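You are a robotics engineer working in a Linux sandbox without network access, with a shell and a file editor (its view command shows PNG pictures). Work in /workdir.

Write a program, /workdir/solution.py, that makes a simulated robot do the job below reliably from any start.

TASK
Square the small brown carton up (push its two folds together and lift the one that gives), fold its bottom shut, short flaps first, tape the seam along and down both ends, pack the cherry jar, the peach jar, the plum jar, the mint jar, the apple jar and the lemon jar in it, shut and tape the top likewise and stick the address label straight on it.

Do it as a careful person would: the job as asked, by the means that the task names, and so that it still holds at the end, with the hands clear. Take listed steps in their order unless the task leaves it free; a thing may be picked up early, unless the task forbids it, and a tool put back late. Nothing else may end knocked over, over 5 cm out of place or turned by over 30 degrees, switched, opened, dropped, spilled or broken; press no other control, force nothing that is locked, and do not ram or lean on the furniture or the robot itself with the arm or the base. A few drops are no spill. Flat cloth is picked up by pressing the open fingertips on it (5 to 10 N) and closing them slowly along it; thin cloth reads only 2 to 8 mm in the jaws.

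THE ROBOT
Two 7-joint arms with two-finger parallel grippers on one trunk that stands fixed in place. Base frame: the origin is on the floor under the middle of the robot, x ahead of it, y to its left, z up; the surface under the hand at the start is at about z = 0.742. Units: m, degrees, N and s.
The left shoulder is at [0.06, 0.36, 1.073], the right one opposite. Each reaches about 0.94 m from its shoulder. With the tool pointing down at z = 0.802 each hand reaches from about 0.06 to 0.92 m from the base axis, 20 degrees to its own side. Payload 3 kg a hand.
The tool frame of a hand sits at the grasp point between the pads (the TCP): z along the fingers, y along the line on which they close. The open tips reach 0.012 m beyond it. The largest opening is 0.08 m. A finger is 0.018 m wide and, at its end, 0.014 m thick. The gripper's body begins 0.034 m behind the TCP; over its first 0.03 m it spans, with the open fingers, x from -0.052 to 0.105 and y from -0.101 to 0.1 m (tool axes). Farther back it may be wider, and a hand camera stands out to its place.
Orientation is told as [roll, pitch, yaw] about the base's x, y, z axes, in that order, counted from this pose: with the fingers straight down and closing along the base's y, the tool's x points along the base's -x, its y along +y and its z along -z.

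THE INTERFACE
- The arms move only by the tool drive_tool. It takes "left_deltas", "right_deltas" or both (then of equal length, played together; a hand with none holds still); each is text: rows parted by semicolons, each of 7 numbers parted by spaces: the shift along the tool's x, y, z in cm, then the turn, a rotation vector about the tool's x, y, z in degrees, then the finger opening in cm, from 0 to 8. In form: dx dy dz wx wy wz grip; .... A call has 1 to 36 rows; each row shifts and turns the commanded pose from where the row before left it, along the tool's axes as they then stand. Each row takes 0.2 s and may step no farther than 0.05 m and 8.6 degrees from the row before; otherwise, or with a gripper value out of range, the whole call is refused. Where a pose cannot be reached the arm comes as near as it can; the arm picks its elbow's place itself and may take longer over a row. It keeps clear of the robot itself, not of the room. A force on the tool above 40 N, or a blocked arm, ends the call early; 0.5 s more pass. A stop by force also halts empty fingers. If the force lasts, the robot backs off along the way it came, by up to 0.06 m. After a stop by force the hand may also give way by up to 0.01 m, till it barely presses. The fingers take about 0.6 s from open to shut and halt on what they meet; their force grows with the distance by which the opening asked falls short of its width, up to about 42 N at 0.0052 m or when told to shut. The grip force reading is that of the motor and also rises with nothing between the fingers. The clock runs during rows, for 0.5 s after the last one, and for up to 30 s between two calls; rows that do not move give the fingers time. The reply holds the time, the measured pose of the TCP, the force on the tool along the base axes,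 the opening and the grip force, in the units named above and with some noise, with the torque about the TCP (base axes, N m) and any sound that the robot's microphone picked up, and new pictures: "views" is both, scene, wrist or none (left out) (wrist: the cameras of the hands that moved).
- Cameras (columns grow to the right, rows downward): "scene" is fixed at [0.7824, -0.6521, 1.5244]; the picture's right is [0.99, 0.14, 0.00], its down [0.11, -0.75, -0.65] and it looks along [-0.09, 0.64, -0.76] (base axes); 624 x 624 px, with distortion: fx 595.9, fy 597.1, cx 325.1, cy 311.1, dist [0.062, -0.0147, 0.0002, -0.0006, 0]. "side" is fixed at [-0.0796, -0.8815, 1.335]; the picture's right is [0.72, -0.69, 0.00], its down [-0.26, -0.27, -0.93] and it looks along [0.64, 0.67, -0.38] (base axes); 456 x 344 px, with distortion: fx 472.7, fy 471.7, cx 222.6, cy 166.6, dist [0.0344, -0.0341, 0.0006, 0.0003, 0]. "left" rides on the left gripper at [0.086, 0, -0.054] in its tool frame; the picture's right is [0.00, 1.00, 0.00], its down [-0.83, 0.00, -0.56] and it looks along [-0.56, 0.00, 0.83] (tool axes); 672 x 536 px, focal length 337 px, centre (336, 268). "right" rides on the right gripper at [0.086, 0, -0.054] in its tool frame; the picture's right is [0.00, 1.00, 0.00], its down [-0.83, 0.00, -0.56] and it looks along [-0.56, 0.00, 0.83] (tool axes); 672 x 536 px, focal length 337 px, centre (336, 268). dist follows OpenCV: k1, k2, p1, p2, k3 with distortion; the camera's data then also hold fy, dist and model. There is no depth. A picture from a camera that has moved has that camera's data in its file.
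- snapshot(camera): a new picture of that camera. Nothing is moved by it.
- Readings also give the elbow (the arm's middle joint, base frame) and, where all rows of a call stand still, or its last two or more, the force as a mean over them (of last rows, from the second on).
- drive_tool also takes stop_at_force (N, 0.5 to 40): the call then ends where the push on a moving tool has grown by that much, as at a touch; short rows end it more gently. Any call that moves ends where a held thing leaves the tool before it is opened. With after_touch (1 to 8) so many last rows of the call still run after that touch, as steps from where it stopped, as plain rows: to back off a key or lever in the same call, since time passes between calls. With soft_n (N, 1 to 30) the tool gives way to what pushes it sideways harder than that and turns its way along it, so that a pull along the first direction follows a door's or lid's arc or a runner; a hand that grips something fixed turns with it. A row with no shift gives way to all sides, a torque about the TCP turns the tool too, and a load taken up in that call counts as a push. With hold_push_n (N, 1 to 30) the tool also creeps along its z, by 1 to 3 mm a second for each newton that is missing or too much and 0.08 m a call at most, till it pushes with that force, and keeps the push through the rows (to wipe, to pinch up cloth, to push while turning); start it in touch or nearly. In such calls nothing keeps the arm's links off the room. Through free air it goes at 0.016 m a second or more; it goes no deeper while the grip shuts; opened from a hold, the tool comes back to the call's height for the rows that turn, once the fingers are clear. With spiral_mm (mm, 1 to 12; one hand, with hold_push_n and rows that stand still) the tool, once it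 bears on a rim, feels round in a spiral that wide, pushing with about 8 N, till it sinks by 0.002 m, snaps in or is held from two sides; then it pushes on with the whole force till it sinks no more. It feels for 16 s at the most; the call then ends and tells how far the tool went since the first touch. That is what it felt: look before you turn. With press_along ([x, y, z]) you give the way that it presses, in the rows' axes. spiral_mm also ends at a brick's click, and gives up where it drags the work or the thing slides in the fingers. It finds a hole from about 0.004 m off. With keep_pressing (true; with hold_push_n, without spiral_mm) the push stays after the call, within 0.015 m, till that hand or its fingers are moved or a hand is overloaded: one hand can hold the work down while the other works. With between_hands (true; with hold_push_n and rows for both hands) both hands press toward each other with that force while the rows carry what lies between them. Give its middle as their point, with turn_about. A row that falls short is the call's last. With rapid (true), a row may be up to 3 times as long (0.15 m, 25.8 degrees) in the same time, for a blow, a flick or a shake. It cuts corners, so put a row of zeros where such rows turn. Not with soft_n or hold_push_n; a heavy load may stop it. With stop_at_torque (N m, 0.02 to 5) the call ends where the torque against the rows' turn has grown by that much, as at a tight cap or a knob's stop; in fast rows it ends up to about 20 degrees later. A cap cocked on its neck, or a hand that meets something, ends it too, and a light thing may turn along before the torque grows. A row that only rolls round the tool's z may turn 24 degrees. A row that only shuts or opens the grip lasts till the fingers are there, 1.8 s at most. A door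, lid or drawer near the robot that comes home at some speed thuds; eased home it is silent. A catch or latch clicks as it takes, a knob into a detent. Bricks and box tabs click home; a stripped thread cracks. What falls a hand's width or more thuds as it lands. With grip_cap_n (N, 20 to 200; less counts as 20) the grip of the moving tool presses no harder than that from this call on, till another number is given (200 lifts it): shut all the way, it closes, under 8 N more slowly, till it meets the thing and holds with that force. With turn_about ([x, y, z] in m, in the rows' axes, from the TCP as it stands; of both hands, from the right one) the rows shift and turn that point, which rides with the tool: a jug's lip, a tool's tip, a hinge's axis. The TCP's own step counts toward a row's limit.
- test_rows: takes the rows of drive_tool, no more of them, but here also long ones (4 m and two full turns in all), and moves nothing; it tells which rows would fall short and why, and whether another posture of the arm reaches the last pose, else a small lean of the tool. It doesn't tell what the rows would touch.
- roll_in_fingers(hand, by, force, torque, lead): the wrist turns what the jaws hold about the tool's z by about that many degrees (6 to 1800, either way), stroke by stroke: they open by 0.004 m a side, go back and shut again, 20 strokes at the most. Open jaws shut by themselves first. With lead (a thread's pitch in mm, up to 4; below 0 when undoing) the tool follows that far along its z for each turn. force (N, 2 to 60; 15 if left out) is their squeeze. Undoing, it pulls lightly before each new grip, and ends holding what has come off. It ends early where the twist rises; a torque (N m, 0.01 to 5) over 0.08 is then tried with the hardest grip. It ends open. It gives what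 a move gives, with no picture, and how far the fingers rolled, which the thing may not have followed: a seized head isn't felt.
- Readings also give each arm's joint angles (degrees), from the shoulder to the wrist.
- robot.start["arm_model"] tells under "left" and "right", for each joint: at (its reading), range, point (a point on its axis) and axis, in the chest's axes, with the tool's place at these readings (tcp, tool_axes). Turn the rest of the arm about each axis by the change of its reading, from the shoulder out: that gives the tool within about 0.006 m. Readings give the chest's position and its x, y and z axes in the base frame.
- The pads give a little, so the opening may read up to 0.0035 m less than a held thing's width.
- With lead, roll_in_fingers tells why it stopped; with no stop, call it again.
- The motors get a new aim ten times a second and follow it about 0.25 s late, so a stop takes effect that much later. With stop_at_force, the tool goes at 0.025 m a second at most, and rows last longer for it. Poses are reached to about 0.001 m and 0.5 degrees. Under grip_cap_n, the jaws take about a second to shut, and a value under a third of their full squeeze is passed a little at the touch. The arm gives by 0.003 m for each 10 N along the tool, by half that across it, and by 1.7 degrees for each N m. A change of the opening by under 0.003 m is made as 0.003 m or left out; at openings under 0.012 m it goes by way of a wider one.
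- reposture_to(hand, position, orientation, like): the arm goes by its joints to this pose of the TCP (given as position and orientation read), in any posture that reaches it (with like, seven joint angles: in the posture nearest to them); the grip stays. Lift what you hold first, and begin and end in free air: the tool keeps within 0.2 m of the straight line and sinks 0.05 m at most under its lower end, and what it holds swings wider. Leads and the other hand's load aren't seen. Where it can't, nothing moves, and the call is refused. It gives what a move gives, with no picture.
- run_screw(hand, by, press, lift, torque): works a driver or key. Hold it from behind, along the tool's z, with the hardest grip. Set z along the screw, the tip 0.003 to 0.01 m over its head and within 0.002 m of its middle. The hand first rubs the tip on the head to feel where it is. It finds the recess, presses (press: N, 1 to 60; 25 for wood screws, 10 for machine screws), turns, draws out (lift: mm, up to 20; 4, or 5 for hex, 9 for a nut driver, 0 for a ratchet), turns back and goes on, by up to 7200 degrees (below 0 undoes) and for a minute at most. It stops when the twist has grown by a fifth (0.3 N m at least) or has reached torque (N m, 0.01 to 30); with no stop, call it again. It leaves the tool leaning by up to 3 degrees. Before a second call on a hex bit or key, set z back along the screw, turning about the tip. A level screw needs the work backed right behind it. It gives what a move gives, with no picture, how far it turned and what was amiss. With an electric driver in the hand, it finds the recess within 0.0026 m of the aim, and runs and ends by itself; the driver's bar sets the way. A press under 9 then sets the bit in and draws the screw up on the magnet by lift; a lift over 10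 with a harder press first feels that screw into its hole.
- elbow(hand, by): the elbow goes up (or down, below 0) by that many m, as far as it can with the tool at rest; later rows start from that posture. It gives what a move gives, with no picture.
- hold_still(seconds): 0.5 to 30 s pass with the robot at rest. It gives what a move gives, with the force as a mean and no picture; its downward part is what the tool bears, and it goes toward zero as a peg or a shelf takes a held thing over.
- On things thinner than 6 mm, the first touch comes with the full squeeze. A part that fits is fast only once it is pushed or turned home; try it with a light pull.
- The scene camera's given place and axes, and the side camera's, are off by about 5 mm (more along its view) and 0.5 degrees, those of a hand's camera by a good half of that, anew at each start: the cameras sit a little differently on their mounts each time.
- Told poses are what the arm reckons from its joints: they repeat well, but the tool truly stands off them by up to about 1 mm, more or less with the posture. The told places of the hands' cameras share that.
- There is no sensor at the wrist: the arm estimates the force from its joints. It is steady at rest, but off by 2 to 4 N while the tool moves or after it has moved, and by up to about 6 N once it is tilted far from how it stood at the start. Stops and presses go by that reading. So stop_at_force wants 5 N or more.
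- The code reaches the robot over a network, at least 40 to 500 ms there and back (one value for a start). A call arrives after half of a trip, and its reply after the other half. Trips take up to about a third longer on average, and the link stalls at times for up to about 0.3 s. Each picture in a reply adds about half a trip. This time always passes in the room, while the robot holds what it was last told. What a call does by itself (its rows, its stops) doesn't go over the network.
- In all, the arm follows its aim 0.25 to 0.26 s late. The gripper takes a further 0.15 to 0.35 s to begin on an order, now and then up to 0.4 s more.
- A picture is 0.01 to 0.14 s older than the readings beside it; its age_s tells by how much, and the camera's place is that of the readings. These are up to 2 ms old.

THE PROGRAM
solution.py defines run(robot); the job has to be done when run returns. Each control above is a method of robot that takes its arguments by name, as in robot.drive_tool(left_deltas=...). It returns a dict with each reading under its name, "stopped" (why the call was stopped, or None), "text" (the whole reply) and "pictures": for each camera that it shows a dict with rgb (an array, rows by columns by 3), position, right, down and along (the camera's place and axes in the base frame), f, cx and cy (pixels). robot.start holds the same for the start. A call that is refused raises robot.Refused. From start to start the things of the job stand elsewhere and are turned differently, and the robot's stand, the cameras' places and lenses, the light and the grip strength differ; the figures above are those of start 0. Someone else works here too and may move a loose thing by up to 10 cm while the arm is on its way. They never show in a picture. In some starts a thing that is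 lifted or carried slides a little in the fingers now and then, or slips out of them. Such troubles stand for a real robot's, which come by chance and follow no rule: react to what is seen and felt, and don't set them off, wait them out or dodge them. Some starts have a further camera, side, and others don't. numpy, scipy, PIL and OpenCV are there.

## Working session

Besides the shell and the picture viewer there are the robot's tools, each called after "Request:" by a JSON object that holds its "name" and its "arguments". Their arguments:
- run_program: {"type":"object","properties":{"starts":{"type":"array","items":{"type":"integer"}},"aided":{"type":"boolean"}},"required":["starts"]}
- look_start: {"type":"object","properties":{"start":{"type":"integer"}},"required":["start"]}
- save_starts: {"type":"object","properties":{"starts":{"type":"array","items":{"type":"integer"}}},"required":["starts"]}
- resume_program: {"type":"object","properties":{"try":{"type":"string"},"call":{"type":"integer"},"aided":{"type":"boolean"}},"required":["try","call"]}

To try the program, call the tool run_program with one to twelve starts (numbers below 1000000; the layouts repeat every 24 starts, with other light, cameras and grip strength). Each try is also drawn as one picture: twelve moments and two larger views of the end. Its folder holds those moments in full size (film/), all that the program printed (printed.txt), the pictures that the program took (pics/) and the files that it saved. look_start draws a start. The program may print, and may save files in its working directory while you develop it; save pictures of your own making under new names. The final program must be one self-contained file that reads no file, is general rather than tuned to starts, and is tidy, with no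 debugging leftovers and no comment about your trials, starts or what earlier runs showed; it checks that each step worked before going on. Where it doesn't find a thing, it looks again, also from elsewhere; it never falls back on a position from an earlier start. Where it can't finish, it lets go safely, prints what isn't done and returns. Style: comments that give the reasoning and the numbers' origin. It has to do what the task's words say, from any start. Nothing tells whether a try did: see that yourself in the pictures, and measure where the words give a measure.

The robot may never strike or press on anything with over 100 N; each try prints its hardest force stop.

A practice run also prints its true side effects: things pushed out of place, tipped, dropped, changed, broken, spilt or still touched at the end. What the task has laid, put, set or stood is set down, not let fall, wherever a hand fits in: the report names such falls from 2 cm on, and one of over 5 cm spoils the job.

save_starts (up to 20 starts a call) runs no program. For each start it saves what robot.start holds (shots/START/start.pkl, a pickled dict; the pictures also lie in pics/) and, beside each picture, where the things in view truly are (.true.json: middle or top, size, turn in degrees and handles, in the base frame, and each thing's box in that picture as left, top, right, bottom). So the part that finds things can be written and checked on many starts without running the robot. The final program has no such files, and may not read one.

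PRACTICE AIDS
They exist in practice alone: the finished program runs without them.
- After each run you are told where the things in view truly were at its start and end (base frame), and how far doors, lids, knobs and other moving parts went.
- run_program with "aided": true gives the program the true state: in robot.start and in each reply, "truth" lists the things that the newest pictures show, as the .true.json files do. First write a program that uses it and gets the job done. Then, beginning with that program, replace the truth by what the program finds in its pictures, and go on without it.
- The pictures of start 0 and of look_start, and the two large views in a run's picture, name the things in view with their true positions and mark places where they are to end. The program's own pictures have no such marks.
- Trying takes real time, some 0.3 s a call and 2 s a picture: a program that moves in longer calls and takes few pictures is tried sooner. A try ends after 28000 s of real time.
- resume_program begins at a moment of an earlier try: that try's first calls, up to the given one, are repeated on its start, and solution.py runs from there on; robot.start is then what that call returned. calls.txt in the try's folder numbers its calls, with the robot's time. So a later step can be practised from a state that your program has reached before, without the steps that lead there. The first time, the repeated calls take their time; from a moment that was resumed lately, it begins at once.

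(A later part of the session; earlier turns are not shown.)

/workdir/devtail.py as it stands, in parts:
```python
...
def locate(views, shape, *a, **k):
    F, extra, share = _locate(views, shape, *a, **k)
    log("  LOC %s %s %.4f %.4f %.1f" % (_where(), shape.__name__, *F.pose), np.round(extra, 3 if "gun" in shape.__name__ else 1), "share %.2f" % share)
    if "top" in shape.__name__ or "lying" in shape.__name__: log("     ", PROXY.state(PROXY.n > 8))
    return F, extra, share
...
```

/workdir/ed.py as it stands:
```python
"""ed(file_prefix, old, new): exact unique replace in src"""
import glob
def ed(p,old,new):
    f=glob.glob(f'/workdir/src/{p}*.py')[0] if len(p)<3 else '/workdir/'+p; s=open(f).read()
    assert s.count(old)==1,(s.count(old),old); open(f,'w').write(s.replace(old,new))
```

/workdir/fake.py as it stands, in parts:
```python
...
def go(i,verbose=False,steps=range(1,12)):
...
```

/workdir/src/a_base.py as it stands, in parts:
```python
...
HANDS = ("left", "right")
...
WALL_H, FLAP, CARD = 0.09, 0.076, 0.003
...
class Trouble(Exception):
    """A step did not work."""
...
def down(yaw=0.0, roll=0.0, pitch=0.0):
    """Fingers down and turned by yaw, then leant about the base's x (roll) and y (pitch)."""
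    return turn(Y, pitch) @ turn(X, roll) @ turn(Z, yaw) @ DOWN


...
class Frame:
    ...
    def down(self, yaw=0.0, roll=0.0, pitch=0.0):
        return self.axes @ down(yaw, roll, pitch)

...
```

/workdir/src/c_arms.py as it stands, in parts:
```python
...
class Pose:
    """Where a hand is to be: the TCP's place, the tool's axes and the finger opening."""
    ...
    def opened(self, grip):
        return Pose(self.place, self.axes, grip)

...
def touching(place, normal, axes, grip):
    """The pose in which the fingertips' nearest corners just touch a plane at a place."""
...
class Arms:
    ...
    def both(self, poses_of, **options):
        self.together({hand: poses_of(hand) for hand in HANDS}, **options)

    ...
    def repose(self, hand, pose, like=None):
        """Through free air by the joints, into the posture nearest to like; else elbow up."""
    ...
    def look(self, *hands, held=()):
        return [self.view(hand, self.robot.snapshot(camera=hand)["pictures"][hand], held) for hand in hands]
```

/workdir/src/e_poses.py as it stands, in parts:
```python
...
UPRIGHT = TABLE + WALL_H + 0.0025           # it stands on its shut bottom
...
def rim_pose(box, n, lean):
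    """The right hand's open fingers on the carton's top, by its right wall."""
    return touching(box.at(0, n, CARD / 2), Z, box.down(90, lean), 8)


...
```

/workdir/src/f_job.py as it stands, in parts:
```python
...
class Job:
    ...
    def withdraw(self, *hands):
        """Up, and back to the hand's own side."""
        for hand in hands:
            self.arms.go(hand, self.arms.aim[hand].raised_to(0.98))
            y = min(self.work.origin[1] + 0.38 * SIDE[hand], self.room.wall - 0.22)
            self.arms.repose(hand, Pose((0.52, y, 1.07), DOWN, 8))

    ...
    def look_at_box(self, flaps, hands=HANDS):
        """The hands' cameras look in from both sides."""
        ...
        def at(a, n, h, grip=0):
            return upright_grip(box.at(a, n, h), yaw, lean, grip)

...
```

View /workdir/v/m.png

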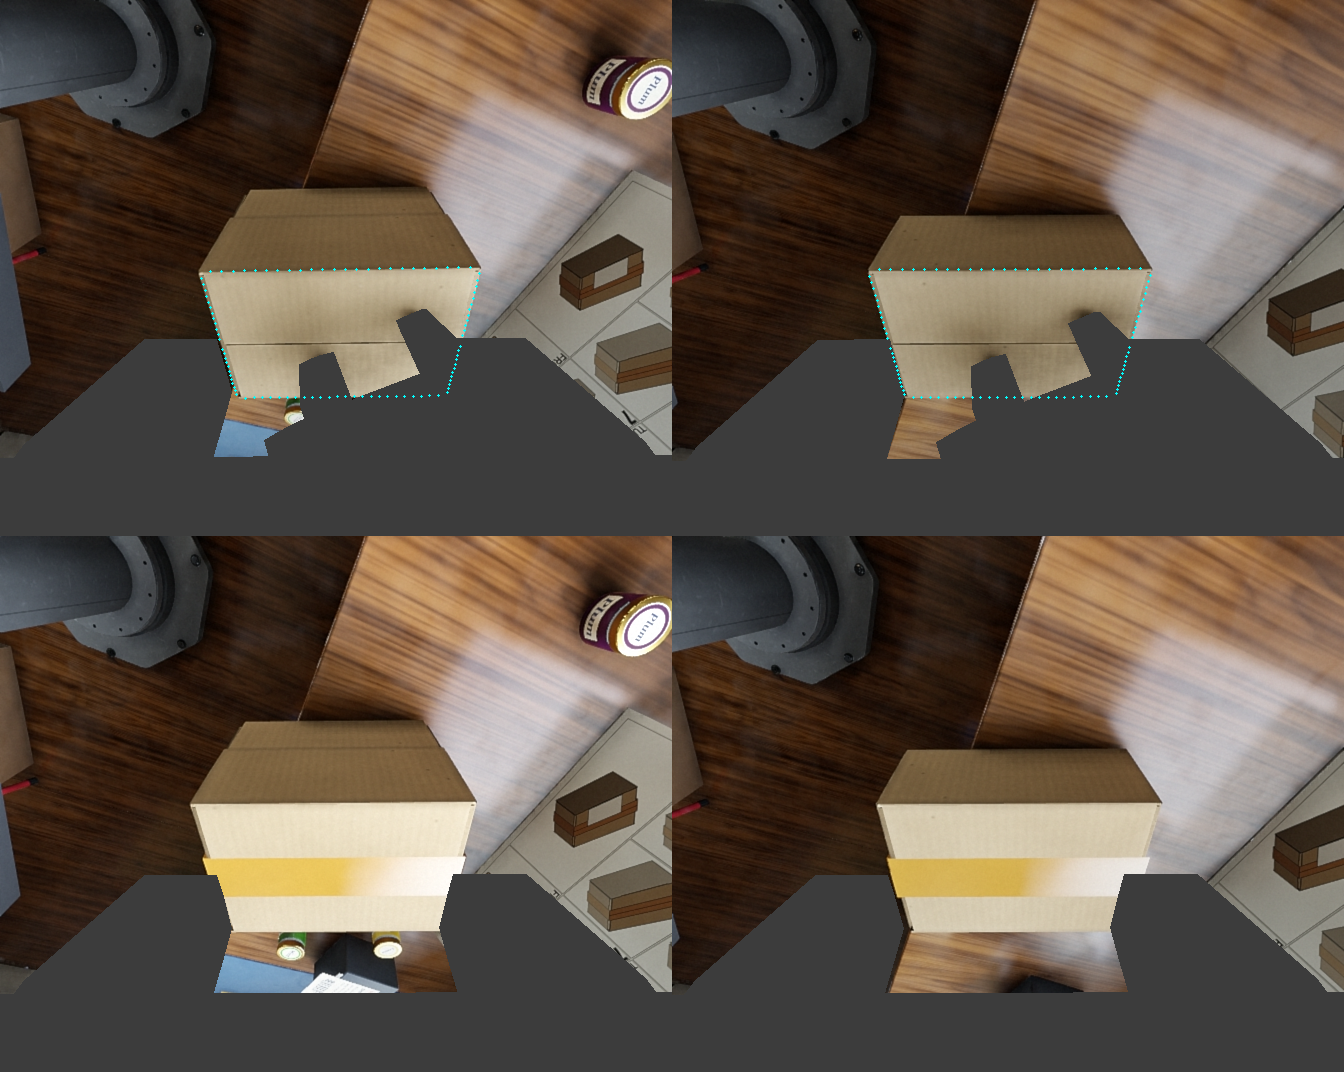

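```bash
cd /workdir; cat > t1.py <<'E'
from ed import ed
ed('f','''        box, (*angles, skew), share = locate(views, top_outline, cardness, self.box.origin[2], self.box.pose, 0.12, 15,
                                             [*flaps, self.skew], [8, 8, 3])''','''        skew, spread = (0, 0.1) if min(flaps) > 60 else (self.skew, 3)  # shut flaps hold it square
        box, (*angles, skew), share = locate(views, top_outline, cardness, self.box.origin[2], self.box.pose, 0.12, 15,
                                             [*flaps, skew], [8, 8, spread])''')
ed('f','''        if min(self.look_at_box((90, 90))) < 80:''','''        if min(self.look_at_box((90, 90))) < 72:''')
ed('f','''["left"])) < 75:''','''["left"])) < 72:''')
ed('e','''def rim_pose(box, n, lean):
    """The right hand's open fingers on the carton's top, by its right wall."""
    return touching(box.at(0, n, CARD / 2), Z, box.down(90, lean), 8)''','''def rim_pose(box, n, lean):
    """Open fingers on the carton's top, by a long wall, and leaning outward."""
    side = np.sign(n)
    return touching(box.at(0, n, CARD / 2), Z, box.down(-90 * side, -lean * side), 8)''')
ed('f','''        # Leaning, the shut fingers slide over it on their smooth backs and rub it down with about 6 N.
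        def rubbing(a, across, h):
            return touching(box.at(a, n + across, CARD / 2 + h), Z, box.down(90, 25), 0)

        arms.repose("right", rubbing(0, 0, 0.15))
        for across in (0, 0.026, -0.026):
            arms.go("right", rubbing(0.02, across, 0.015), step=0.025)
            arms.go("right", rubbing(0.02, across, -0.002), step=0.005)
            arms.go("right", rubbing(-0.045, across, -0.002), rubbing(0.045, across, -0.002), rubbing(0.045, across, 0.015),
                    step=0.01)
        arms.go("right", Pose(box.at(0, -0.1, 0.14), box.down(90), 8), wait=1)
        label, _, share = locate(arms.look("right"), label_outline, whiteness, UPRIGHT + CARD / 2,
                                 (*box.at(0, n)[:2], box.heading), 0.04, 21)
        self.withdraw("right")
        if share < 0.5 or abs(label.heading - box.heading) > 5:
            raise Trouble("the label does not lie straight")''','''        # The right fingers rub it down with about 6 N, which would drag the carton if the left ones did not pin it.
        def rubbing(a, across, h):
            return touching(box.at(a, n + across, CARD / 2 + h), Z, box.down(90, 25), 0)

        hold = rim_pose(box, 0.074, 11)
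        arms.repose("right", rubbing(0, -0.03, 0.15))
        arms.repose("left", hold + 0.12 * Z)
        arms.go("left", hold + 0.02 * Z, step=0.025)
        arms.go("left", hold - 0.006 * Z, step=0.008, wait=1)
        for across in (0, 0.022, -0.024):
            arms.go("right", rubbing(0.02, across, 0.015), step=0.025)
            arms.go("right", rubbing(0.02, across, -0.0008), step=0.005)
            arms.go("right", rubbing(-0.045, across, -0.0008), rubbing(0.045, across, -0.0008), rubbing(0.045, across, 0.015),
                    step=0.01)
        arms.both(lambda hand: [arms.aim[hand] + 0.08 * Z], step=0.025)
        self.look_at_box((90, 90))
        label, _, share = locate(arms.look(*HANDS), label_outline, whiteness, UPRIGHT + CARD / 2,
                                 (*self.box.at(0, n)[:2], self.box.heading), 0.04, 21)
        self.withdraw(*HANDS)
        if share < 0.5 or abs(label.heading - self.box.heading) > 5:
            raise Trouble("the label does not lie straight")''')
E
python3 t1.py; python3 fake.py -v 2 s2,11 | cut -c1-170
```

```text
LAYOUT 2 work [ 0.613  0.02  20.   ] flat [0.646 0.033 1.122] wall 0.584 gun [0.715 0.417 0.386] label [ 0.77  -0.335 -8.377]
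   parked ch 0.60,0.32>0.59,0.41 pe 0.69,0.28>0.59,0.48
  withdraw:802 r arms 154 wall 161 lenv 201 renv 170 r[21,18,-4,110,20,50,4]
  withdraw:804 r REPOST arms 154 wall 161 lenv 201 renv 170 r[0,-15,0,135,0,60,0]
  stand_bottom_up:1074 l REPOST arms 175 wall 161 lenv 201 renv 268 l[40,11,-1,117,-13,63,-43]
  stand_bottom_up:1075 l arms 170 wall 192 lenv 200 renv 268 l[56,26,-6,131,-100,57,59]
  stand_bottom_up:1076 l arms 277 wall 281 lenv 186 renv 268 l[53,30,-8,125,-102,53,56]
  pinch_flap:1120 l arms 277 wall 288 lenv 186 renv 268 l[53,30,-8,125,-102,53,56]
  stand_bottom_up:1087 l arms 158 wall 181 lenv 193 renv 268 l[40,19,-15,96,14,78,29]
  stand_bottom_up:1087 l arms 226 wall 215 lenv 284 renv 268 l[40,22,-16,101,17,70,37]
  stand_bottom_up:1088 l arms 235 wall 226 lenv 266 renv 268 l[40,23,-16,102,18,67,36]
  stand_bottom_up:1098 l arms 251 wall 210 lenv 267 renv 268 l[38,19,-14,110,26,59,27]
  stand_bottom_up:1101 r REPOST arms 30 wall 210 lenv 267 renv 229 r[23,15,1,102,15,78,-3]
  stand_bottom_up:1102 r arms 0 wall 210 lenv 267 renv 181 ! arms 0 r[25,20,3,107,16,68,-2]
  stand_bottom_up:1103 r arms 8 wall 210 lenv 267 renv 176 r[24,20,2,107,16,68,-3]
  pinch_flap:1120 r arms 8 wall 210 lenv 267 renv 179 r[24,20,2,107,16,68,-3]
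  stand_bottom_up:1106 lr arms 7 wall 169 lenv 239 renv 161 ! arms 7 l[39,2,-8,135,40,42,17] r[20,40,3,76,20,80,-8]
  stand_bottom_up:1109 lr arms 94 wall 173 lenv 289 renv 175 l[40,3,-8,136,41,42,18] r[20,42,3,73,20,81,-7]
  stand_bottom_up:1109 lr arms 92 wall 173 lenv 286 renv 176 l[40,3,-7,135,41,41,19] r[20,42,3,72,20,81,-6]
  stand_bottom_up:1109 lr arms 89 wall 173 lenv 283 renv 178 l[40,3,-7,135,41,41,19] r[20,43,3,71,20,82,-6]
  stand_bottom_up:1109 lr arms 87 wall 174 lenv 280 renv 179 l[40,3,-7,135,41,41,19] r[21,44,3,70,20,82,-5]
  stand_bottom_up:1109 lr arms 85 wall 175 lenv 278 renv 181 l[41,3,-7,135,41,41,20] r[21,44,3,69,20,82,-5]
  stand_bottom_up:1109 lr arms 83 wall 176 lenv 275 renv 182 l[41,3,-6,135,41,41,20] r[21,45,3,68,20,83,-5]
  stand_bottom_up:1112 lr arms 83 wall 176 lenv 275 renv 182 l[41,3,-6,135,41,41,20] r[21,45,3,68,20,83,-5]
  stand_bottom_up:1113 lr arms 40 wall 169 lenv 249 renv 167 l[36,6,-11,131,39,46,13] r[19,30,2,92,21,75,-11]
  stand_bottom_up:1114 lr arms 24 wall 176 lenv 256 renv 176 l[37,7,-11,129,34,48,19] r[21,29,1,92,18,74,-8]
  stand_bottom_up:1116 r arms 24 wall 176 lenv 256 renv 176 r[21,29,1,92,18,74,-8]
  stand_bottom_up:1116 l arms 24 wall 176 lenv 256 renv 176 l[37,7,-11,129,34,48,19]
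  stand_bottom_up:1117 lr arms 43 wall 135 lenv 261 renv 184 l[35,-4,-13,131,27,56,23] r[18,26,0,87,17,83,-9]
  withdraw:802 l arms 89 wall 165 lenv 300 renv 228 l[23,7,0,124,0,50,-47]
  withdraw:804 l REPOST arms 89 wall 114 lenv 118 renv 228 l[-1,-15,0,135,0,60,-1]
  take_label:1358 r REPOST arms 274 wall 114 lenv 118 renv 202 r[3,21,0,103,0,56,12]
  take_label:1365 r REPOST arms 457 wall 114 lenv 118 renv 28 r[-76,59,82,134,-134,51,6]
  take_label:1366 r arms 509 wall 114 lenv 118 renv 36 r[-62,71,66,118,-148,49,9]
  take_label:1367 r arms 531 wall 114 lenv 118 renv 36 r[-62,71,66,118,-148,49,9]
  take_label:1368 r arms 531 wall 114 lenv 118 renv 36 r[-62,71,66,118,-148,49,9]
  take_label:1369 r arms 527 wall 114 lenv 118 renv 39 r[-63,70,68,119,-146,49,8]
  take_label:1370 r arms 522 wall 114 lenv 118 renv 51 r[-64,67,71,119,-140,48,4]
  take_label:1371 r arms 519 wall 114 lenv 118 renv 71 r[-67,62,77,119,-130,47,-2]
  stick_label:1388 r arms 261 wall 114 lenv 118 renv 112 r[-42,64,78,126,-135,51,3]
  stick_label:1389 r arms 275 wall 114 lenv 118 renv 205 r[-40,68,72,129,-146,53,10]
  stick_label:1391 r arms 298 wall 114 lenv 118 renv 205 r[-40,68,72,129,-146,53,10]
  stick_label:1392 r arms 299 wall 114 lenv 118 renv 207 r[-44,66,73,136,-147,56,12]
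  stick_label:1393 r arms 290 wall 114 lenv 118 renv 241 r[-59,58,94,146,-129,55,6]
  stick_label:1400 r REPOST arms 275 wall 114 lenv 118 renv 143 r[18,23,7,100,26,58,-100]
  stick_label:1401 l REPOST arms 64 wall 114 lenv 118 renv 225 l[24,12,2,122,11,39,-52]
  stick_label:1402 l arms 69 wall 185 lenv 250 renv 225 l[24,22,3,123,14,27,-56]
  stick_label:1403 l arms 89 wall 204 lenv 236 renv 225 l[23,26,4,123,15,24,-56]
  stick_label:1405 r arms 33 wall 208 lenv 236 renv 165 r[20,38,8,97,28,46,-104]
  stick_label:1406 r arms 30 wall 208 lenv 236 renv 159 r[20,39,8,97,28,45,-104]
  stick_label:1407 r arms 21 wall 208 lenv 236 renv 159 r[20,42,8,90,27,49,-102]
  stick_label:1405 r arms 12 wall 208 lenv 236 renv 176 r[22,38,9,97,28,45,-102]
  stick_label:1406 r arms 10 wall 208 lenv 236 renv 180 r[22,40,9,97,28,44,-102]
  stick_label:1407 r arms 1 wall 208 lenv 236 renv 167 ! arms 1 r[22,42,8,90,27,48,-100]
  stick_label:1405 r arms 27 wall 208 lenv 236 renv 143 r[18,37,8,98,28,47,-105]
  stick_label:1406 r arms 54 wall 208 lenv 236 renv 137 r[18,39,8,98,29,45,-106]
  stick_label:1407 r arms 43 wall 208 lenv 236 renv 137 r[19,41,7,91,27,50,-104]
  stick_label:1409 lr arms 58 wall 191 lenv 247 renv 154 l[24,16,2,123,13,34,-54] r[19,34,7,90,26,57,-100]
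  look_at_box:898 lr arms 79 wall 166 lenv 285 renv 192 l[25,7,-2,124,0,50,-47] r[27,22,-4,101,2,57,-88]
  withdraw:802 l arms 86 wall 166 lenv 300 renv 228 l[25,7,-2,124,0,50,-47]
  withdraw:804 l REPOST arms 86 wall 114 lenv 118 renv 228 l[-1,-15,0,135,0,60,-1]
  withdraw:802 r arms 272 wall 114 lenv 118 renv 228 r[27,22,-4,101,2,57,-88]
  withdraw:804 r REPOST arms 272 wall 114 lenv 118 renv 205 r[0,-15,0,135,0,60,0]
```

```bash
cd /workdir; cat > t1.py <<'E'
from ed import ed
ed('f','''14, reach).opened(5)
        above = pinch + 0.012 * box.left  # over the flap while it is still upright''','''14, reach).opened(6.6)
        above = pinch + 0.002 * box.left''')
ed('f','''box.down(90, 25), 0)''','''box.down(90, 32), 0)''')
ed('f','''rim_pose(box, 0.074, 11)''','''rim_pose(box, 0.074, 12)''')
ed('f','''        above = pinch + 0.002 * box.left
        arms.repose("right", above + 0.08 * Z - 0.03 * box.left)
        arms.go("right", above + 0.045 * Z, above, step=0.015, wait=1)
        arms.go("right", pinch)
''','''        arms.repose("right", pinch + 0.08 * Z - 0.03 * box.left)
        arms.go("right", pinch + 0.045 * Z, pinch, step=0.015, wait=1)
''')
E
python3 t1.py; python3 fake.py 0 1 2 3 4 5 6 7 8 9 10 11 | cut -c1-170; ./mk 11
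```

```text
LAYOUT 0 work [ 0.613  0.02  20.   ] flat [ 0.71  -0.031 -0.016] wall 0.537 gun [0.669 0.314 8.761] label [ 0.759 -0.396 -0.129]
   grip lemon (20, -0.008) yaw 4 free 0.0111
   parked ch 0.65,0.21>0.59,0.36 pe 0.74,0.18>0.59,0.43 pl 0.81,0.21>0.66,0.40 ap 0.67,-0.26>0.59,-0.25 le 0.90,-0.30>0.59,-0.32
  stand_bottom_up:1101 r arms 7 r[24,20,3,107,15,68,-3]
  pinch_flap:1118 r arms 7 r[24,20,3,107,15,68,-3]
  stand_bottom_up:1104 lr arms 7 l[43,3,-12,135,41,42,17] r[19,40,3,76,20,80,-8]
LAYOUT 1 work [ 0.613  0.03  20.   ] flat [ 0.658  0.096 13.249] wall 0.684 gun [0.71  0.482 6.594] label [ 0.76  -0.247 -0.168]
   grip lemon (32, 0.004) yaw 7 free 0.0103
   parked ch 0.62,0.36>0.59,0.47 pe 0.72,0.38>0.59,0.54 ap 0.76,-0.11>0.59,-0.22 le 0.90,-0.15>0.59,-0.29
  stand_bottom_up:1104 lr arms 7 l[36,2,-6,136,40,43,16] r[20,40,3,75,20,80,-7]
LAYOUT 2 work [ 0.613  0.02  20.   ] flat [0.646 0.033 1.122] wall 0.584 gun [0.715 0.417 0.386] label [ 0.77  -0.335 -8.377]
   parked ch 0.60,0.32>0.59,0.41 pe 0.69,0.28>0.59,0.48
  stand_bottom_up:1104 lr arms 7 l[39,2,-8,135,40,42,17] r[19,40,3,76,20,80,-8]
LAYOUT 3 work [ 0.613  0.02  20.   ] flat [ 0.688  0.009 -7.443] wall 0.588 gun [ 0.739  0.408 -3.576] label [ 0.729 -0.343 -5.28 ]
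   grip apple (-32, -0.008) yaw 191 free 0.0162
   parked ch 0.60,0.29>0.59,0.30 pe 0.72,0.24>0.59,0.37 mi 0.64,-0.23>0.59,-0.23 ap 0.93,-0.31>0.59,-0.30
  stand_bottom_up:1104 lr arms 7 l[41,2,-10,135,40,42,17] r[19,40,3,76,20,80,-8]
LAYOUT 4 work [ 0.613  0.02  20.   ] flat [0.722 0.041 0.01 ] wall 0.634 gun [ 0.724  0.443 -6.217] label [ 0.871 -0.242 -1.831]
   parked ch 0.62,0.31>0.59,0.32 pe 0.72,0.32>0.59,0.39 pl 0.80,0.33>0.59,0.46 mi 0.76,-0.18>0.59,-0.33 le 0.60,-0.17>0.59,-0.24
  stand_bottom_up:1104 lr arms 7 l[40,2,-9,135,40,42,17] r[19,40,3,76,20,80,-8]
LAYOUT 5 work [ 0.613  0.02  20.   ] flat [ 0.687 -0.045 12.438] wall 0.535 gun [0.757 0.335 5.804] label [ 0.782 -0.393 -1.461]
   grip plum (12, -0.008) yaw -11 free 0.0197
   parked ch 0.71,0.18>0.59,0.39 pe 0.63,0.23>0.59,0.32 pl 0.86,0.21>0.68,0.27 ap 0.71,-0.26>0.64,-0.28 le 0.79,-0.29>0.59,-0.41
  stand_bottom_up:1101 r arms 7 r[24,20,3,107,15,68,-3]
  pinch_flap:1118 r arms 7 r[24,20,3,107,15,68,-3]
  stand_bottom_up:1104 lr arms 7 l[43,2,-12,135,41,42,17] r[19,40,3,76,20,80,-8]
LAYOUT 6 work [ 0.613  0.04  20.   ] flat [ 0.661  0.104 14.671] wall 0.687 gun [ 0.683  0.505 12.558] label [ 0.736 -0.233  6.584]
   grip mint (20, -0.008) yaw -9 free 0.0073
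   parked ch 0.64,0.38>0.59,0.53 pe 0.71,0.37>0.64,0.42 mi 0.88,-0.16>0.79,-0.11 ap 0.77,-0.12>0.59,-0.27
  stand_bottom_up:1104 lr arms 7 l[35,1,-7,137,40,43,16] r[21,41,3,74,20,80,-6]
LAYOUT 7 work [ 0.613  0.03  20.   ] flat [ 0.732  0.115 -9.239] wall 0.690 gun [0.733 0.478 0.907] label [ 0.766 -0.25   2.627]
   grip mint (24, 0.004) yaw -19 free 0.0035
   parked ch 0.65,0.38>0.59,0.24 pe 0.73,0.36>0.59,0.31 pl 0.82,0.38>0.59,0.38 mi 0.90,-0.19>0.76,-0.12 ap 0.67,-0.09>0.59,-0.22
  stand_bottom_up:1104 lr arms 7 l[35,2,-6,136,40,43,16] r[20,40,3,75,20,80,-7]
LAYOUT 8 work [ 0.613  0.02  20.   ] flat [ 0.669  0.025 -0.969] wall 0.588 gun [ 0.702  0.382 17.47 ] label [ 0.759 -0.347  0.101]
   parked ch 0.64,0.26>0.59,0.33 pe 0.72,0.28>0.59,0.40 pl 0.80,0.25>0.59,0.47 mi 0.63,-0.27>0.59,-0.23
  stand_bottom_up:1104 lr arms 7 l[40,2,-9,135,40,42,17] r[19,40,3,76,20,80,-8]
LAYOUT 9 work [ 0.613  0.02  20.   ] flat [ 0.645  0.024 -2.701] wall 0.588 gun [0.693 0.403 2.783] label [ 0.752 -0.347  1.087]
   parked ch 0.59,0.27>0.59,0.33 pe 0.66,0.27>0.59,0.43 mi 0.65,-0.22>0.59,-0.36
  stand_bottom_up:1104 lr arms 7 l[39,2,-8,136,40,42,17] r[19,40,3,76,20,80,-8]
LAYOUT 10 work [ 0.613  0.02  20.   ] flat [ 0.681  0.114 16.013] wall 0.692 gun [0.644 0.466 1.914] label [ 0.871 -0.215 26.718]
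   parked ch 0.61,0.36>0.59,0.52 pe 0.69,0.35>0.63,0.58 mi 0.61,-0.12>0.59,-0.24 le 0.77,-0.12>0.64,-0.29
  stand_bottom_up:1104 lr arms 7 l[36,2,-6,136,40,42,17] r[19,40,3,76,20,80,-8]
LAYOUT 11 work [ 0.613  0.03  20.   ] flat [ 0.71   0.119 -0.263] wall 0.684 gun [0.669 0.464 8.583] label [ 0.76  -0.246  0.263]
   parked ch 0.63,0.36>0.59,0.51 pe 0.71,0.35>0.59,0.58 pl 0.83,0.36>0.66,0.54 mi 0.59,-0.13>0.59,-0.26 ap 0.79,-0.09>0.77,-0.13 le 0.62,-0.20>0.64,-0.21
  stand_bottom_up:1104 lr arms 7 l[34,2,-5,136,40,42,17] r[20,40,3,75,20,80,-7]
```

Request:
{"name": "run_program", "arguments": {"starts": [12,13,14,15,16,17,18,19,20,21,22,23], "aided": true}}

```text
start 12: the program ran to its end; ended at 956 s after 431 calls; force stops 1, the hardest at 40 N; side effects: gift label is still touched; gift carton back top is still touched; picture: runs/058_start12/film.png
truly, at the start (base frame, m): cherry jar middle [0.606, 0.359, 0.77], turned 115.0 degrees; small brown carton inside top [0.678, 0.165, 0.82], turned -108.0 degrees; peach jar middle [0.714, 0.365, 0.77], turned -82.0 degrees; plum jar middle [0.813, 0.378, 0.77], turned 78.0 degrees; mint jar middle [0.613, -0.116, 0.77], turned 126.0 degrees; apple jar middle [0.906, -0.151, 0.77], turned 88.0 degrees; lemon jar middle [0.654, -0.233, 0.77], turned -142.0 degrees; address label middle [0.741, -0.209, 0.817], turned -93.0 degrees; label feeder middle [0.767, -0.211, 0.779], turned -93.0 degrees; small brown carton right top flap middle [0.736, -0.043, 0.746], turned to -0.0 degrees (shut 90.0, open 0.0); small brown carton right wall middle [0.66, -0.019, 0.746], turned to 2.0 degrees (shut 90.0, open 0.0); small brown carton back top flap middle [0.749, -0.015, 0.753], turned to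 0.0 degrees (shut 90.0, open 0.0); small brown carton back wall middle [0.67, 0.01, 0.753], turned to 178.0 degrees (shut 90.0, open 0.0); small brown carton right bottom flap middle [0.584, 0.006, 0.746], turned to -0.0 degrees (shut 90.0, open 0.0); small brown carton back bottom flap middle [0.59, 0.036, 0.753], turned to 0.0 degrees (shut 90.0, open 0.0); small brown carton left bottom flap middle [0.649, 0.206, 0.75], turned to 0.0 degrees (shut 90.0, open 0.0)
truly, at the end (base frame, m): small brown carton middle [0.672, 0.019, 0.789], turned -150.0 degrees; cherry jar middle [0.644, 0.061, 0.773], turned 125.0 degrees; peach jar middle [0.618, 0.109, 0.773], turned -78.0 degrees; plum jar middle [0.649, 0.152, 0.777], turned 80.0 degrees; apple jar middle [0.61, 0.03, 0.777], turned 108.0 degrees; address label middle [0.653, 0.055, 0.837], turned -60.0 degrees; small brown carton back top flap middle [0.61, 0.116, 0.835], turned to 90.2 degrees (shut 90.0, open 0.0); small brown carton front top flap middle [0.653, 0.052, 0.835], turned to 90.2 degrees (shut 90.0, open 0.0); small brown carton right top flap middle [0.571, 0.05, 0.831], turned to 89.9 degrees (shut 90.0, open 0.0); small brown carton back wall middle [0.591, 0.149, 0.789], turned to 91.8 degrees (shut 90.0, open 0.0); small brown carton left top flap middle [0.691, 0.118, 0.831], turned to 89.9 degrees (shut 90.0, open 0.0); small brown carton right wall middle [0.539, 0.03, 0.789], turned to 88.2 degrees (shut 90.0, open 0.0); small brown carton back bottom flap middle [0.61, 0.116, 0.744], turned to 90.0 degrees (shut 90.0, open 0.0); small brown carton front bottom flap middle [0.653, 0.052, 0.744], turned to 90.0 degrees (shut 90.0, open 0.0); small brown carton left bottom flap middle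 [0.691, 0.118, 0.747], turned to 89.7 degrees (shut 90.0, open 0.0); small brown carton left wall middle [0.723, 0.138, 0.789], turned to 88.2 degrees (shut 90.0, open 0.0)
truly, parts that move: small brown carton right top flap turns from 90 (shut) to 0 (open) degrees: -0 at the start, -0 to 103.5 on the way, 89.9 at the end; small brown carton right wall turns from 90 (shut) to 0 (open) degrees: 2 at the start, 2 to 135 on the way, 88.2 at the end; small brown carton back top flap turns from 90 (shut) to 0 (open) degrees: 0 at the start, -149.3 to 90.3 on the way, 90.2 at the end; small brown carton back wall turns from 90 (shut) to 0 (open) degrees: 178 at the start, 45 to 178 on the way, 91.8 at the end; small brown carton right bottom flap turns from 90 (shut) to 0 (open) degrees: -0 at the start, -0 to 109.7 on the way, 89.7 at the end; small brown carton back bottom flap turns from 90 (shut) to 0 (open) degrees: 0 at the start, -150.2 to 90.5 on the way, 90 at the end; small brown carton left bottom flap turns from 90 (shut) to 0 (open) degrees: 0 at the start, 0 to 109.6 on the way, 89.7 at the end; small brown carton left wall turns from 90 (shut) to 0 (open) degrees: 2 at the start, 2 to 135 on the way, 88.2 at the end

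start 13: the program ran to its end; ended at 244 s after 119 calls; force stops 1, the hardest at 40 N; side effects: gift carton back bottom is still touched; picture: runs/058_start13/film.png
truly, at the start (base frame, m): small brown carton middle [0.701, 0.035, 0.744], turned -79.0 degrees; cherry jar middle [0.632, 0.225, 0.77], turned 98.0 degrees; small brown carton inside top [0.663, 0.028, 0.82], turned -79.0 degrees; peach jar middle [0.735, 0.199, 0.77], turned -99.0 degrees; plum jar middle [0.849, 0.212, 0.77], turned -92.0 degrees; mint jar middle [0.652, -0.318, 0.77], turned 21.0 degrees; apple jar middle [0.614, -0.409, 0.77], turned -122.0 degrees; lemon jar middle [0.577, -0.25, 0.77], turned -69.0 degrees; address label middle [0.846, -0.38, 0.817], turned -102.0 degrees; small brown carton left bottom flap middle [0.617, 0.05, 0.75], turned to 0.0 degrees (shut 90.0, open 0.0); small brown carton left wall middle [0.696, 0.065, 0.75], turned to 2.0 degrees (shut 90.0, open 0.0); small brown carton front bottom flap middle [0.619, 0.019, 0.744], turned to 0.0 degrees (shut 90.0, open 0.0); small brown carton right bottom flap middle [0.658, -0.157, 0.746], turned to -0.0 degrees (shut 90.0, open 0.0); small brown carton back bottom flap middle [0.648, -0.128, 0.753], turned to 0.0 degrees (shut 90.0, open 0.0); small brown carton left top flap middle [0.774, 0.081, 0.75], turned to 0.0 degrees (shut 90.0, open 0.0); small brown carton front top flap middle [0.784, 0.052, 0.744], turned to 0.0 degrees (shut 90.0, open 0.0)
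truly, at the end (base frame, m): small brown carton middle [0.641, -0.058, 0.863], turned 20.0 degrees; cherry jar middle [0.589, 0.242, 0.77], turned 98.0 degrees; small brown carton inside top [0.615, 0.014, 0.903], turned 20.0 degrees; mint jar middle [0.652, -0.318, 0.77], turned 21.0 degrees; apple jar middle [0.614, -0.409, 0.77], turned -122.0 degrees; lemon jar middle [0.577, -0.25, 0.77], turned -69.0 degrees; address label middle [0.846, -0.38, 0.817], turned -102.0 degrees; small brown carton back bottom flap middle [0.604, 0.051, 0.911], turned to 86.9 degrees (shut 90.0, open 0.0); small brown carton front bottom flap middle [0.654, -0.093, 0.919], turned to -75.0 degrees (shut 90.0, open 0.0); small brown carton left bottom flap middle [0.551, -0.009, 0.906], turned to 89.5 degrees (shut 90.0, open 0.0); small brown carton back wall middle [0.591, 0.087, 0.863], turned to 90.8 degrees (shut 90.0, open 0.0); small brown carton right bottom flap middle [0.68, 0.038, 0.906], turned to 89.5 degrees (shut 90.0, open 0.0); small brown carton left wall middle [0.515, -0.022, 0.863], turned to 89.2 degrees (shut 90.0, open 0.0); small brown carton right wall middle [0.716, 0.051, 0.863], turned to 89.2 degrees (shut 90.0, open 0.0); small brown carton back top flap middle [0.591, 0.087, 0.78], turned to -0.2 degrees (shut 90.0, open 0.0); small brown carton front top flap middle [0.64, -0.056, 0.78], turned to 2.5 degrees (shut 90.0, open 0.0)
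truly, parts that move: small brown carton left bottom flap turns from 90 (shut) to 0 (open) degrees: 0 at the start, 0 to 108.3 on the way, 89.5 at the end; small brown carton left wall turns from 90 (shut) to 0 (open) degrees: 2 at the start, 2 to 135 on the way, 89.2 at the end; small brown carton front bottom flap turns from 90 (shut) to 0 (open) degrees: 0 at the start, -148.7 to 0 on the way, -75 at the end; small brown carton right bottom flap turns from 90 (shut) to 0 (open) degrees: -0 at the start, -0 to 108.8 on the way, 89.5 at the end; small brown carton back bottom flap turns from 90 (shut) to 0 (open) degrees: 0 at the start, -149.9 to 90.4 on the way, 86.9 at the end; small brown carton left top flap turns from 90 (shut) to 0 (open) degrees: 0 at the start, -0.9 to 0 on the way, -0.9 at the end; small brown carton front top flap turns from 90 (shut) to 0 (open) degrees: 0 at the start, 0 to 3.7 on the way, 2.5 at the end; small brown carton right wall turns from 90 (shut) to 0 (open) degrees: 2 at the start, 2 to 135 on the way, 89.2 at the end

start 14: the program ran to its end; ended at 294 s after 165 calls; force stops 0; side effects: gift carton is still touched; gift carton back bottom is still touched; gift carton front bottom is still touched; gift gun is still touched; picture: runs/058_start14/film.png
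truly, at the start (base frame, m): small brown carton middle [0.635, 0.198, 0.744], turned -80.0 degrees; cherry jar middle [0.614, 0.364, 0.77], turned 38.0 degrees; small brown carton inside top [0.596, 0.191, 0.82], turned -80.0 degrees; peach jar middle [0.7, 0.362, 0.77], turned -178.0 degrees; plum jar middle [0.796, 0.377, 0.77], turned -17.0 degrees; mint jar middle [0.678, -0.116, 0.77], turned -1.0 degrees; apple jar middle [0.596, -0.197, 0.77], turned -48.0 degrees; lemon jar middle [0.893, -0.171, 0.77], turned 74.0 degrees; address label middle [0.744, -0.228, 0.817], turned -95.0 degrees; small brown carton left bottom flap middle [0.551, 0.214, 0.75], turned to 0.0 degrees (shut 90.0, open 0.0); small brown carton front bottom flap middle [0.553, 0.183, 0.744], turned to 0.0 degrees (shut 90.0, open 0.0); label feeder middle [0.77, -0.231, 0.779], turned -95.0 degrees; small brown carton left wall middle [0.63, 0.227, 0.75], turned to 2.0 degrees (shut 90.0, open 0.0); small brown carton right bottom flap middle [0.587, 0.007, 0.746], turned to -0.0 degrees (shut 90.0, open 0.0); small brown carton back bottom flap middle [0.578, 0.036, 0.753], turned to 0.0 degrees (shut 90.0, open 0.0); small brown carton right wall middle [0.666, 0.02, 0.746], turned to 2.0 degrees (shut 90.0, open 0.0)
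truly, at the end (base frame, m): small brown carton middle [0.644, -0.019, 0.863], turned 21.0 degrees; cherry jar middle [0.59, 0.503, 0.77], turned 52.0 degrees; small brown carton inside top [0.616, 0.053, 0.903], turned 21.0 degrees; peach jar middle [0.59, 0.576, 0.77], turned -133.0 degrees; plum jar middle [0.796, 0.377, 0.77], turned -17.0 degrees; mint jar middle [0.589, -0.268, 0.77], turned 70.0 degrees; apple jar middle [0.596, -0.197, 0.77], turned -48.0 degrees; lemon jar middle [0.759, -0.098, 0.77], turned 52.0 degrees; address label middle [0.744, -0.228, 0.817], turned -95.0 degrees; small brown carton back bottom flap middle [0.605, 0.09, 0.909], turned to 90.3 degrees (shut 90.0, open 0.0); small brown carton front bottom flap middle [0.63, 0.017, 0.909], turned to 90.3 degrees (shut 90.0, open 0.0); small brown carton right bottom flap middle [0.681, 0.079, 0.905], turned to 90.0 degrees (shut 90.0, open 0.0); red tape gun middle [0.472, -0.031, 1.043], turned -70.0 degrees; small brown carton left bottom flap middle [0.554, 0.028, 0.905], turned to 90.0 degrees (shut 90.0, open 0.0); small brown carton back wall middle [0.591, 0.125, 0.863], turned to 91.2 degrees (shut 90.0, open 0.0); small brown carton right wall middle [0.717, 0.092, 0.863], turned to 88.8 degrees (shut 90.0, open 0.0)
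truly, parts that move: small brown carton left bottom flap turns from 90 (shut) to 0 (open) degrees: 0 at the start, 0 to 109.4 on the way, 90 at the end; small brown carton front bottom flap turns from 90 (shut) to 0 (open) degrees: 0 at the start, -150.3 to 90.3 on the way, 90.3 at the end; small brown carton left wall turns from 90 (shut) to 0 (open) degrees: 2 at the start, 2 to 135 on the way, 88.8 at the end; small brown carton right bottom flap turns from 90 (shut) to 0 (open) degrees: -0 at the start, -0 to 108.3 on the way, 90 at the end; small brown carton back bottom flap turns from 90 (shut) to 0 (open) degrees: 0 at the start, -147.9 to 90.5 on the way, 90.3 at the end; small brown carton right wall turns from 90 (shut) to 0 (open) degrees: 2 at the start, 2 to 135 on the way, 88.8 at the end; small brown carton left top flap turns from 90 (shut) to 0 (open) degrees: 0 at the start, -1.3 to 0 on the way, -1.3 at the end; small brown carton front top flap turns from 90 (shut) to 0 (open) degrees: 0 at the start, -0.1 to 5.8 on the way, 5.8 at the end

start 15: the program ran to its end; ended at 318 s after 194 calls; force stops 0; side effects: gift carton back bottom is still touched; gift carton front bottom is still touched; gift gun is still touched; picture: runs/058_start15/film.png
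truly, at the start (base frame, m): small brown carton middle [0.716, 0.075, 0.744], turned -98.0 degrees; cherry jar middle [0.644, 0.244, 0.77], turned -100.0 degrees; small brown carton inside top [0.677, 0.081, 0.82], turned -98.0 degrees; peach jar middle [0.715, 0.25, 0.77], turned -105.0 degrees; plum jar middle [0.807, 0.246, 0.77], turned -125.0 degrees; mint jar middle [0.658, -0.206, 0.77], turned 28.0 degrees; apple jar middle [0.616, -0.326, 0.77], turned 69.0 degrees; lemon jar middle [0.793, -0.223, 0.77], turned -15.0 degrees; address label middle [0.76, -0.345, 0.817], turned -90.0 degrees; small brown carton left bottom flap middle [0.642, 0.116, 0.75], turned to 0.0 degrees (shut 90.0, open 0.0); small brown carton front bottom flap middle [0.633, 0.087, 0.744], turned to 0.0 degrees (shut 90.0, open 0.0); small brown carton left wall middle [0.721, 0.105, 0.75], turned to 2.0 degrees (shut 90.0, open 0.0); red tape gun middle [0.799, 0.408, 0.771], turned 13.0 degrees; small brown carton right bottom flap middle [0.611, -0.092, 0.746], turned to -0.0 degrees (shut 90.0, open 0.0); small brown carton back bottom flap middle [0.612, -0.061, 0.753], turned to 0.0 degrees (shut 90.0, open 0.0); small brown carton left top flap middle [0.8, 0.093, 0.75], turned to 0.0 degrees (shut 90.0, open 0.0)
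truly, at the end (base frame, m): small brown carton middle [0.659, -0.056, 0.864], turned 31.0 degrees; cherry jar middle [0.591, 0.226, 0.77], turned -103.0 degrees; small brown carton inside top [0.62, 0.01, 0.904], turned 31.0 degrees; peach jar middle [0.59, 0.296, 0.77], turned -140.0 degrees; plum jar middle [0.591, 0.367, 0.77], turned -78.0 degrees; mint jar middle [0.59, -0.234, 0.77], turned 34.0 degrees; apple jar middle [0.616, -0.326, 0.77], turned 69.0 degrees; lemon jar middle [0.739, -0.225, 0.77], turned -38.0 degrees; address label middle [0.76, -0.345, 0.817], turned -90.0 degrees; small brown carton back bottom flap middle [0.604, 0.046, 0.909], turned to 90.3 degrees (shut 90.0, open 0.0); small brown carton right bottom flap middle [0.681, 0.047, 0.905], turned to 90.0 degrees (shut 90.0, open 0.0); red tape gun middle [0.476, -0.074, 1.037], turned 176.0 degrees; small brown carton left bottom flap middle [0.564, -0.025, 0.906], turned to 90.0 degrees (shut 90.0, open 0.0); small brown carton back wall middle [0.585, 0.078, 0.864], turned to 91.7 degrees (shut 90.0, open 0.0); small brown carton right wall middle [0.714, 0.065, 0.863], turned to 88.3 degrees (shut 90.0, open 0.0); small brown carton front bottom flap middle [0.675, -0.083, 0.889], turned to -124.3 degrees (shut 90.0, open 0.0)
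truly, parts that move: small brown carton left bottom flap turns from 90 (shut) to 0 (open) degrees: 0 at the start, 0 to 109.9 on the way, 90 at the end; small brown carton front bottom flap turns from 90 (shut) to 0 (open) degrees: 0 at the start, -149.6 to 0 on the way, -124.3 at the end; small brown carton left wall turns from 90 (shut) to 0 (open) degrees: 2 at the start, 2 to 135 on the way, 88.6 at the end; small brown carton right bottom flap turns from 90 (shut) to 0 (open) degrees: -0 at the start, -0 to 110 on the way, 90 at the end; small brown carton back bottom flap turns from 90 (shut) to 0 (open) degrees: 0 at the start, -148.7 to 90.5 on the way, 90.3 at the end; small brown carton left top flap turns from 90 (shut) to 0 (open) degrees: 0 at the start, 0 to 0 on the way, 0 at the end; small brown carton right wall turns from 90 (shut) to 0 (open) degrees: 2 at the start, 2 to 135 on the way, 88.3 at the end; small brown carton right top flap turns from 90 (shut) to 0 (open) degrees: -0 at the start, -0 to 0.8 on the way, 0.8 at the end

start 16: the program ran to its end; ended at 660 s after 369 calls; force stops 0; side effects: gift carton back top is still touched; gift carton front top is still touched; gift gun is still touched; picture: runs/058_start16/film.png
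truly, at the start (base frame, m): small brown carton middle [0.662, 0.195, 0.744], turned -73.0 degrees; cherry jar middle [0.611, 0.385, 0.77], turned -68.0 degrees; small brown carton inside top [0.624, 0.183, 0.82], turned -73.0 degrees; peach jar middle [0.686, 0.349, 0.77], turned -83.0 degrees; plum jar middle [0.812, 0.409, 0.77], turned -103.0 degrees; mint jar middle [0.704, -0.116, 0.77], turned -131.0 degrees; apple jar middle [0.601, -0.138, 0.77], turned 55.0 degrees; lemon jar middle [0.596, -0.259, 0.77], turned -133.0 degrees; address label middle [0.759, -0.227, 0.817], turned -88.0 degrees; label feeder middle [0.785, -0.226, 0.779], turned -88.0 degrees; small brown carton right bottom flap middle [0.639, 0.0, 0.746], turned to -0.0 degrees (shut 90.0, open 0.0); small brown carton back bottom flap middle [0.626, 0.027, 0.753], turned to 0.0 degrees (shut 90.0, open 0.0); small brown carton right wall middle [0.715, 0.023, 0.746], turned to 2.0 degrees (shut 90.0, open 0.0); small brown carton left bottom flap middle [0.576, 0.2, 0.75], turned to 0.0 degrees (shut 90.0, open 0.0); small brown carton back wall middle [0.706, 0.052, 0.753], turned to 178.0 degrees (shut 90.0, open 0.0); small brown carton left wall middle [0.653, 0.224, 0.75], turned to 2.0 degrees (shut 90.0, open 0.0)
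truly, at the end (base frame, m): small brown carton middle [0.644, -0.02, 0.789], turned -160.0 degrees; cherry jar middle [0.625, 0.027, 0.773], turned -100.0 degrees; small brown carton inside top [0.617, 0.052, 0.75], turned -160.0 degrees; peach jar middle [0.604, 0.078, 0.773], turned -112.0 degrees; plum jar middle [0.643, 0.115, 0.777], turned -126.0 degrees; mint jar middle [0.668, 0.054, 0.777], turned 138.0 degrees; apple jar middle [0.589, -0.011, 0.777], turned -126.0 degrees; lemon jar middle [0.566, 0.049, 0.777], turned 57.0 degrees; address label middle [0.759, -0.227, 0.817], turned -88.0 degrees; small brown carton left top flap middle [0.68, 0.074, 0.831], turned to 90.0 degrees (shut 90.0, open 0.0); small brown carton front top flap middle [0.631, 0.016, 0.835], turned to 90.3 degrees (shut 90.0, open 0.0); small brown carton back top flap middle [0.6, 0.087, 0.835], turned to 90.3 degrees (shut 90.0, open 0.0); red tape gun middle [0.459, -0.01, 0.963], turned -150.0 degrees; small brown carton right top flap middle [0.55, 0.029, 0.831], turned to 90.0 degrees (shut 90.0, open 0.0); small brown carton left wall middle [0.715, 0.089, 0.789], turned to 88.2 degrees (shut 90.0, open 0.0); small brown carton back wall middle [0.587, 0.123, 0.789], turned to 91.8 degrees (shut 90.0, open 0.0)
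truly, parts that move: small brown carton right bottom flap turns from 90 (shut) to 0 (open) degrees: -0 at the start, -0 to 109.7 on the way, 89.7 at the end; small brown carton back bottom flap turns from 90 (shut) to 0 (open) degrees: 0 at the start, -149.6 to 90.3 on the way, 90 at the end; small brown carton right wall turns from 90 (shut) to 0 (open) degrees: 2 at the start, 2 to 135 on the way, 88.2 at the end; small brown carton left bottom flap turns from 90 (shut) to 0 (open) degrees: 0 at the start, 0 to 109.9 on the way, 89.7 at the end; small brown carton back wall turns from 90 (shut) to 0 (open) degrees: 178 at the start, 45 to 178 on the way, 91.8 at the end; small brown carton left wall turns from 90 (shut) to 0 (open) degrees: 2 at the start, 2 to 135 on the way, 88.2 at the end; small brown carton left top flap turns from 90 (shut) to 0 (open) degrees: 0 at the start, -1 to 103.2 on the way, 90 at the end; small brown carton front top flap turns from 90 (shut) to 0 (open) degrees: 0 at the start, -147.6 to 90.3 on the way, 90.3 at the end

start 17: the program ran to its end; ended at 74 s after 51 calls; force stops 0; side effects: none; picture: runs/058_start17/film.png
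truly, at the start (base frame, m): small brown carton middle [0.719, 0.103, 0.744], turned -98.0 degrees; cherry jar middle [0.639, 0.272, 0.77], turned -168.0 degrees; small brown carton inside top [0.679, 0.108, 0.82], turned -98.0 degrees; peach jar middle [0.741, 0.273, 0.77], turned -76.0 degrees; plum jar middle [0.837, 0.29, 0.77], turned -90.0 degrees; mint jar middle [0.673, -0.331, 0.77], turned 56.0 degrees; apple jar middle [0.716, -0.208, 0.77], turned -52.0 degrees; lemon jar middle [0.797, -0.214, 0.77], turned -20.0 degrees; address label middle [0.836, -0.332, 0.817], turned -91.0 degrees; small brown carton left bottom flap middle [0.643, 0.143, 0.75], turned to 0.0 degrees (shut 90.0, open 0.0); small brown carton front bottom flap middle [0.636, 0.114, 0.744], turned to 0.0 degrees (shut 90.0, open 0.0); small brown carton right bottom flap middle [0.615, -0.065, 0.746], turned to -0.0 degrees (shut 90.0, open 0.0); small brown carton back bottom flap middle [0.616, -0.035, 0.753], turned to 0.0 degrees (shut 90.0, open 0.0); small brown carton right wall middle [0.695, -0.076, 0.746], turned to 2.0 degrees (shut 90.0, open 0.0); small brown carton left wall middle [0.723, 0.133, 0.75], turned to 2.0 degrees (shut 90.0, open 0.0); small brown carton back wall middle [0.699, -0.046, 0.753], turned to 178.0 degrees (shut 90.0, open 0.0)
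truly, at the end (base frame, m): small brown carton middle [0.719, 0.103, 0.744], turned -98.0 degrees; cherry jar middle [0.589, 0.251, 0.77], turned -171.0 degrees; small brown carton inside top [0.679, 0.108, 0.82], turned -98.0 degrees; peach jar middle [0.719, 0.331, 0.77], turned -56.0 degrees; plum jar middle [0.837, 0.29, 0.77], turned -90.0 degrees; mint jar middle [0.673, -0.331, 0.77], turned 56.0 degrees; apple jar middle [0.586, -0.229, 0.77], turned -51.0 degrees; lemon jar middle [0.797, -0.214, 0.77], turned -20.0 degrees; address label middle [0.836, -0.332, 0.817], turned -91.0 degrees; small brown carton left bottom flap middle [0.643, 0.143, 0.75], turned to 0.0 degrees (shut 90.0, open 0.0); small brown carton left wall middle [0.723, 0.133, 0.75], turned to 2.0 degrees (shut 90.0, open 0.0); small brown carton front bottom flap middle [0.636, 0.114, 0.744], turned to 0.0 degrees (shut 90.0, open 0.0); red tape gun middle [0.815, 0.427, 0.771], turned 13.0 degrees; small brown carton left top flap middle [0.802, 0.122, 0.75], turned to 0.0 degrees (shut 90.0, open 0.0); small brown carton front top flap middle [0.802, 0.091, 0.744], turned to 0.0 degrees (shut 90.0, open 0.0); small brown carton back bottom flap middle [0.616, -0.035, 0.753], turned to 0.0 degrees (shut 90.0, open 0.0)
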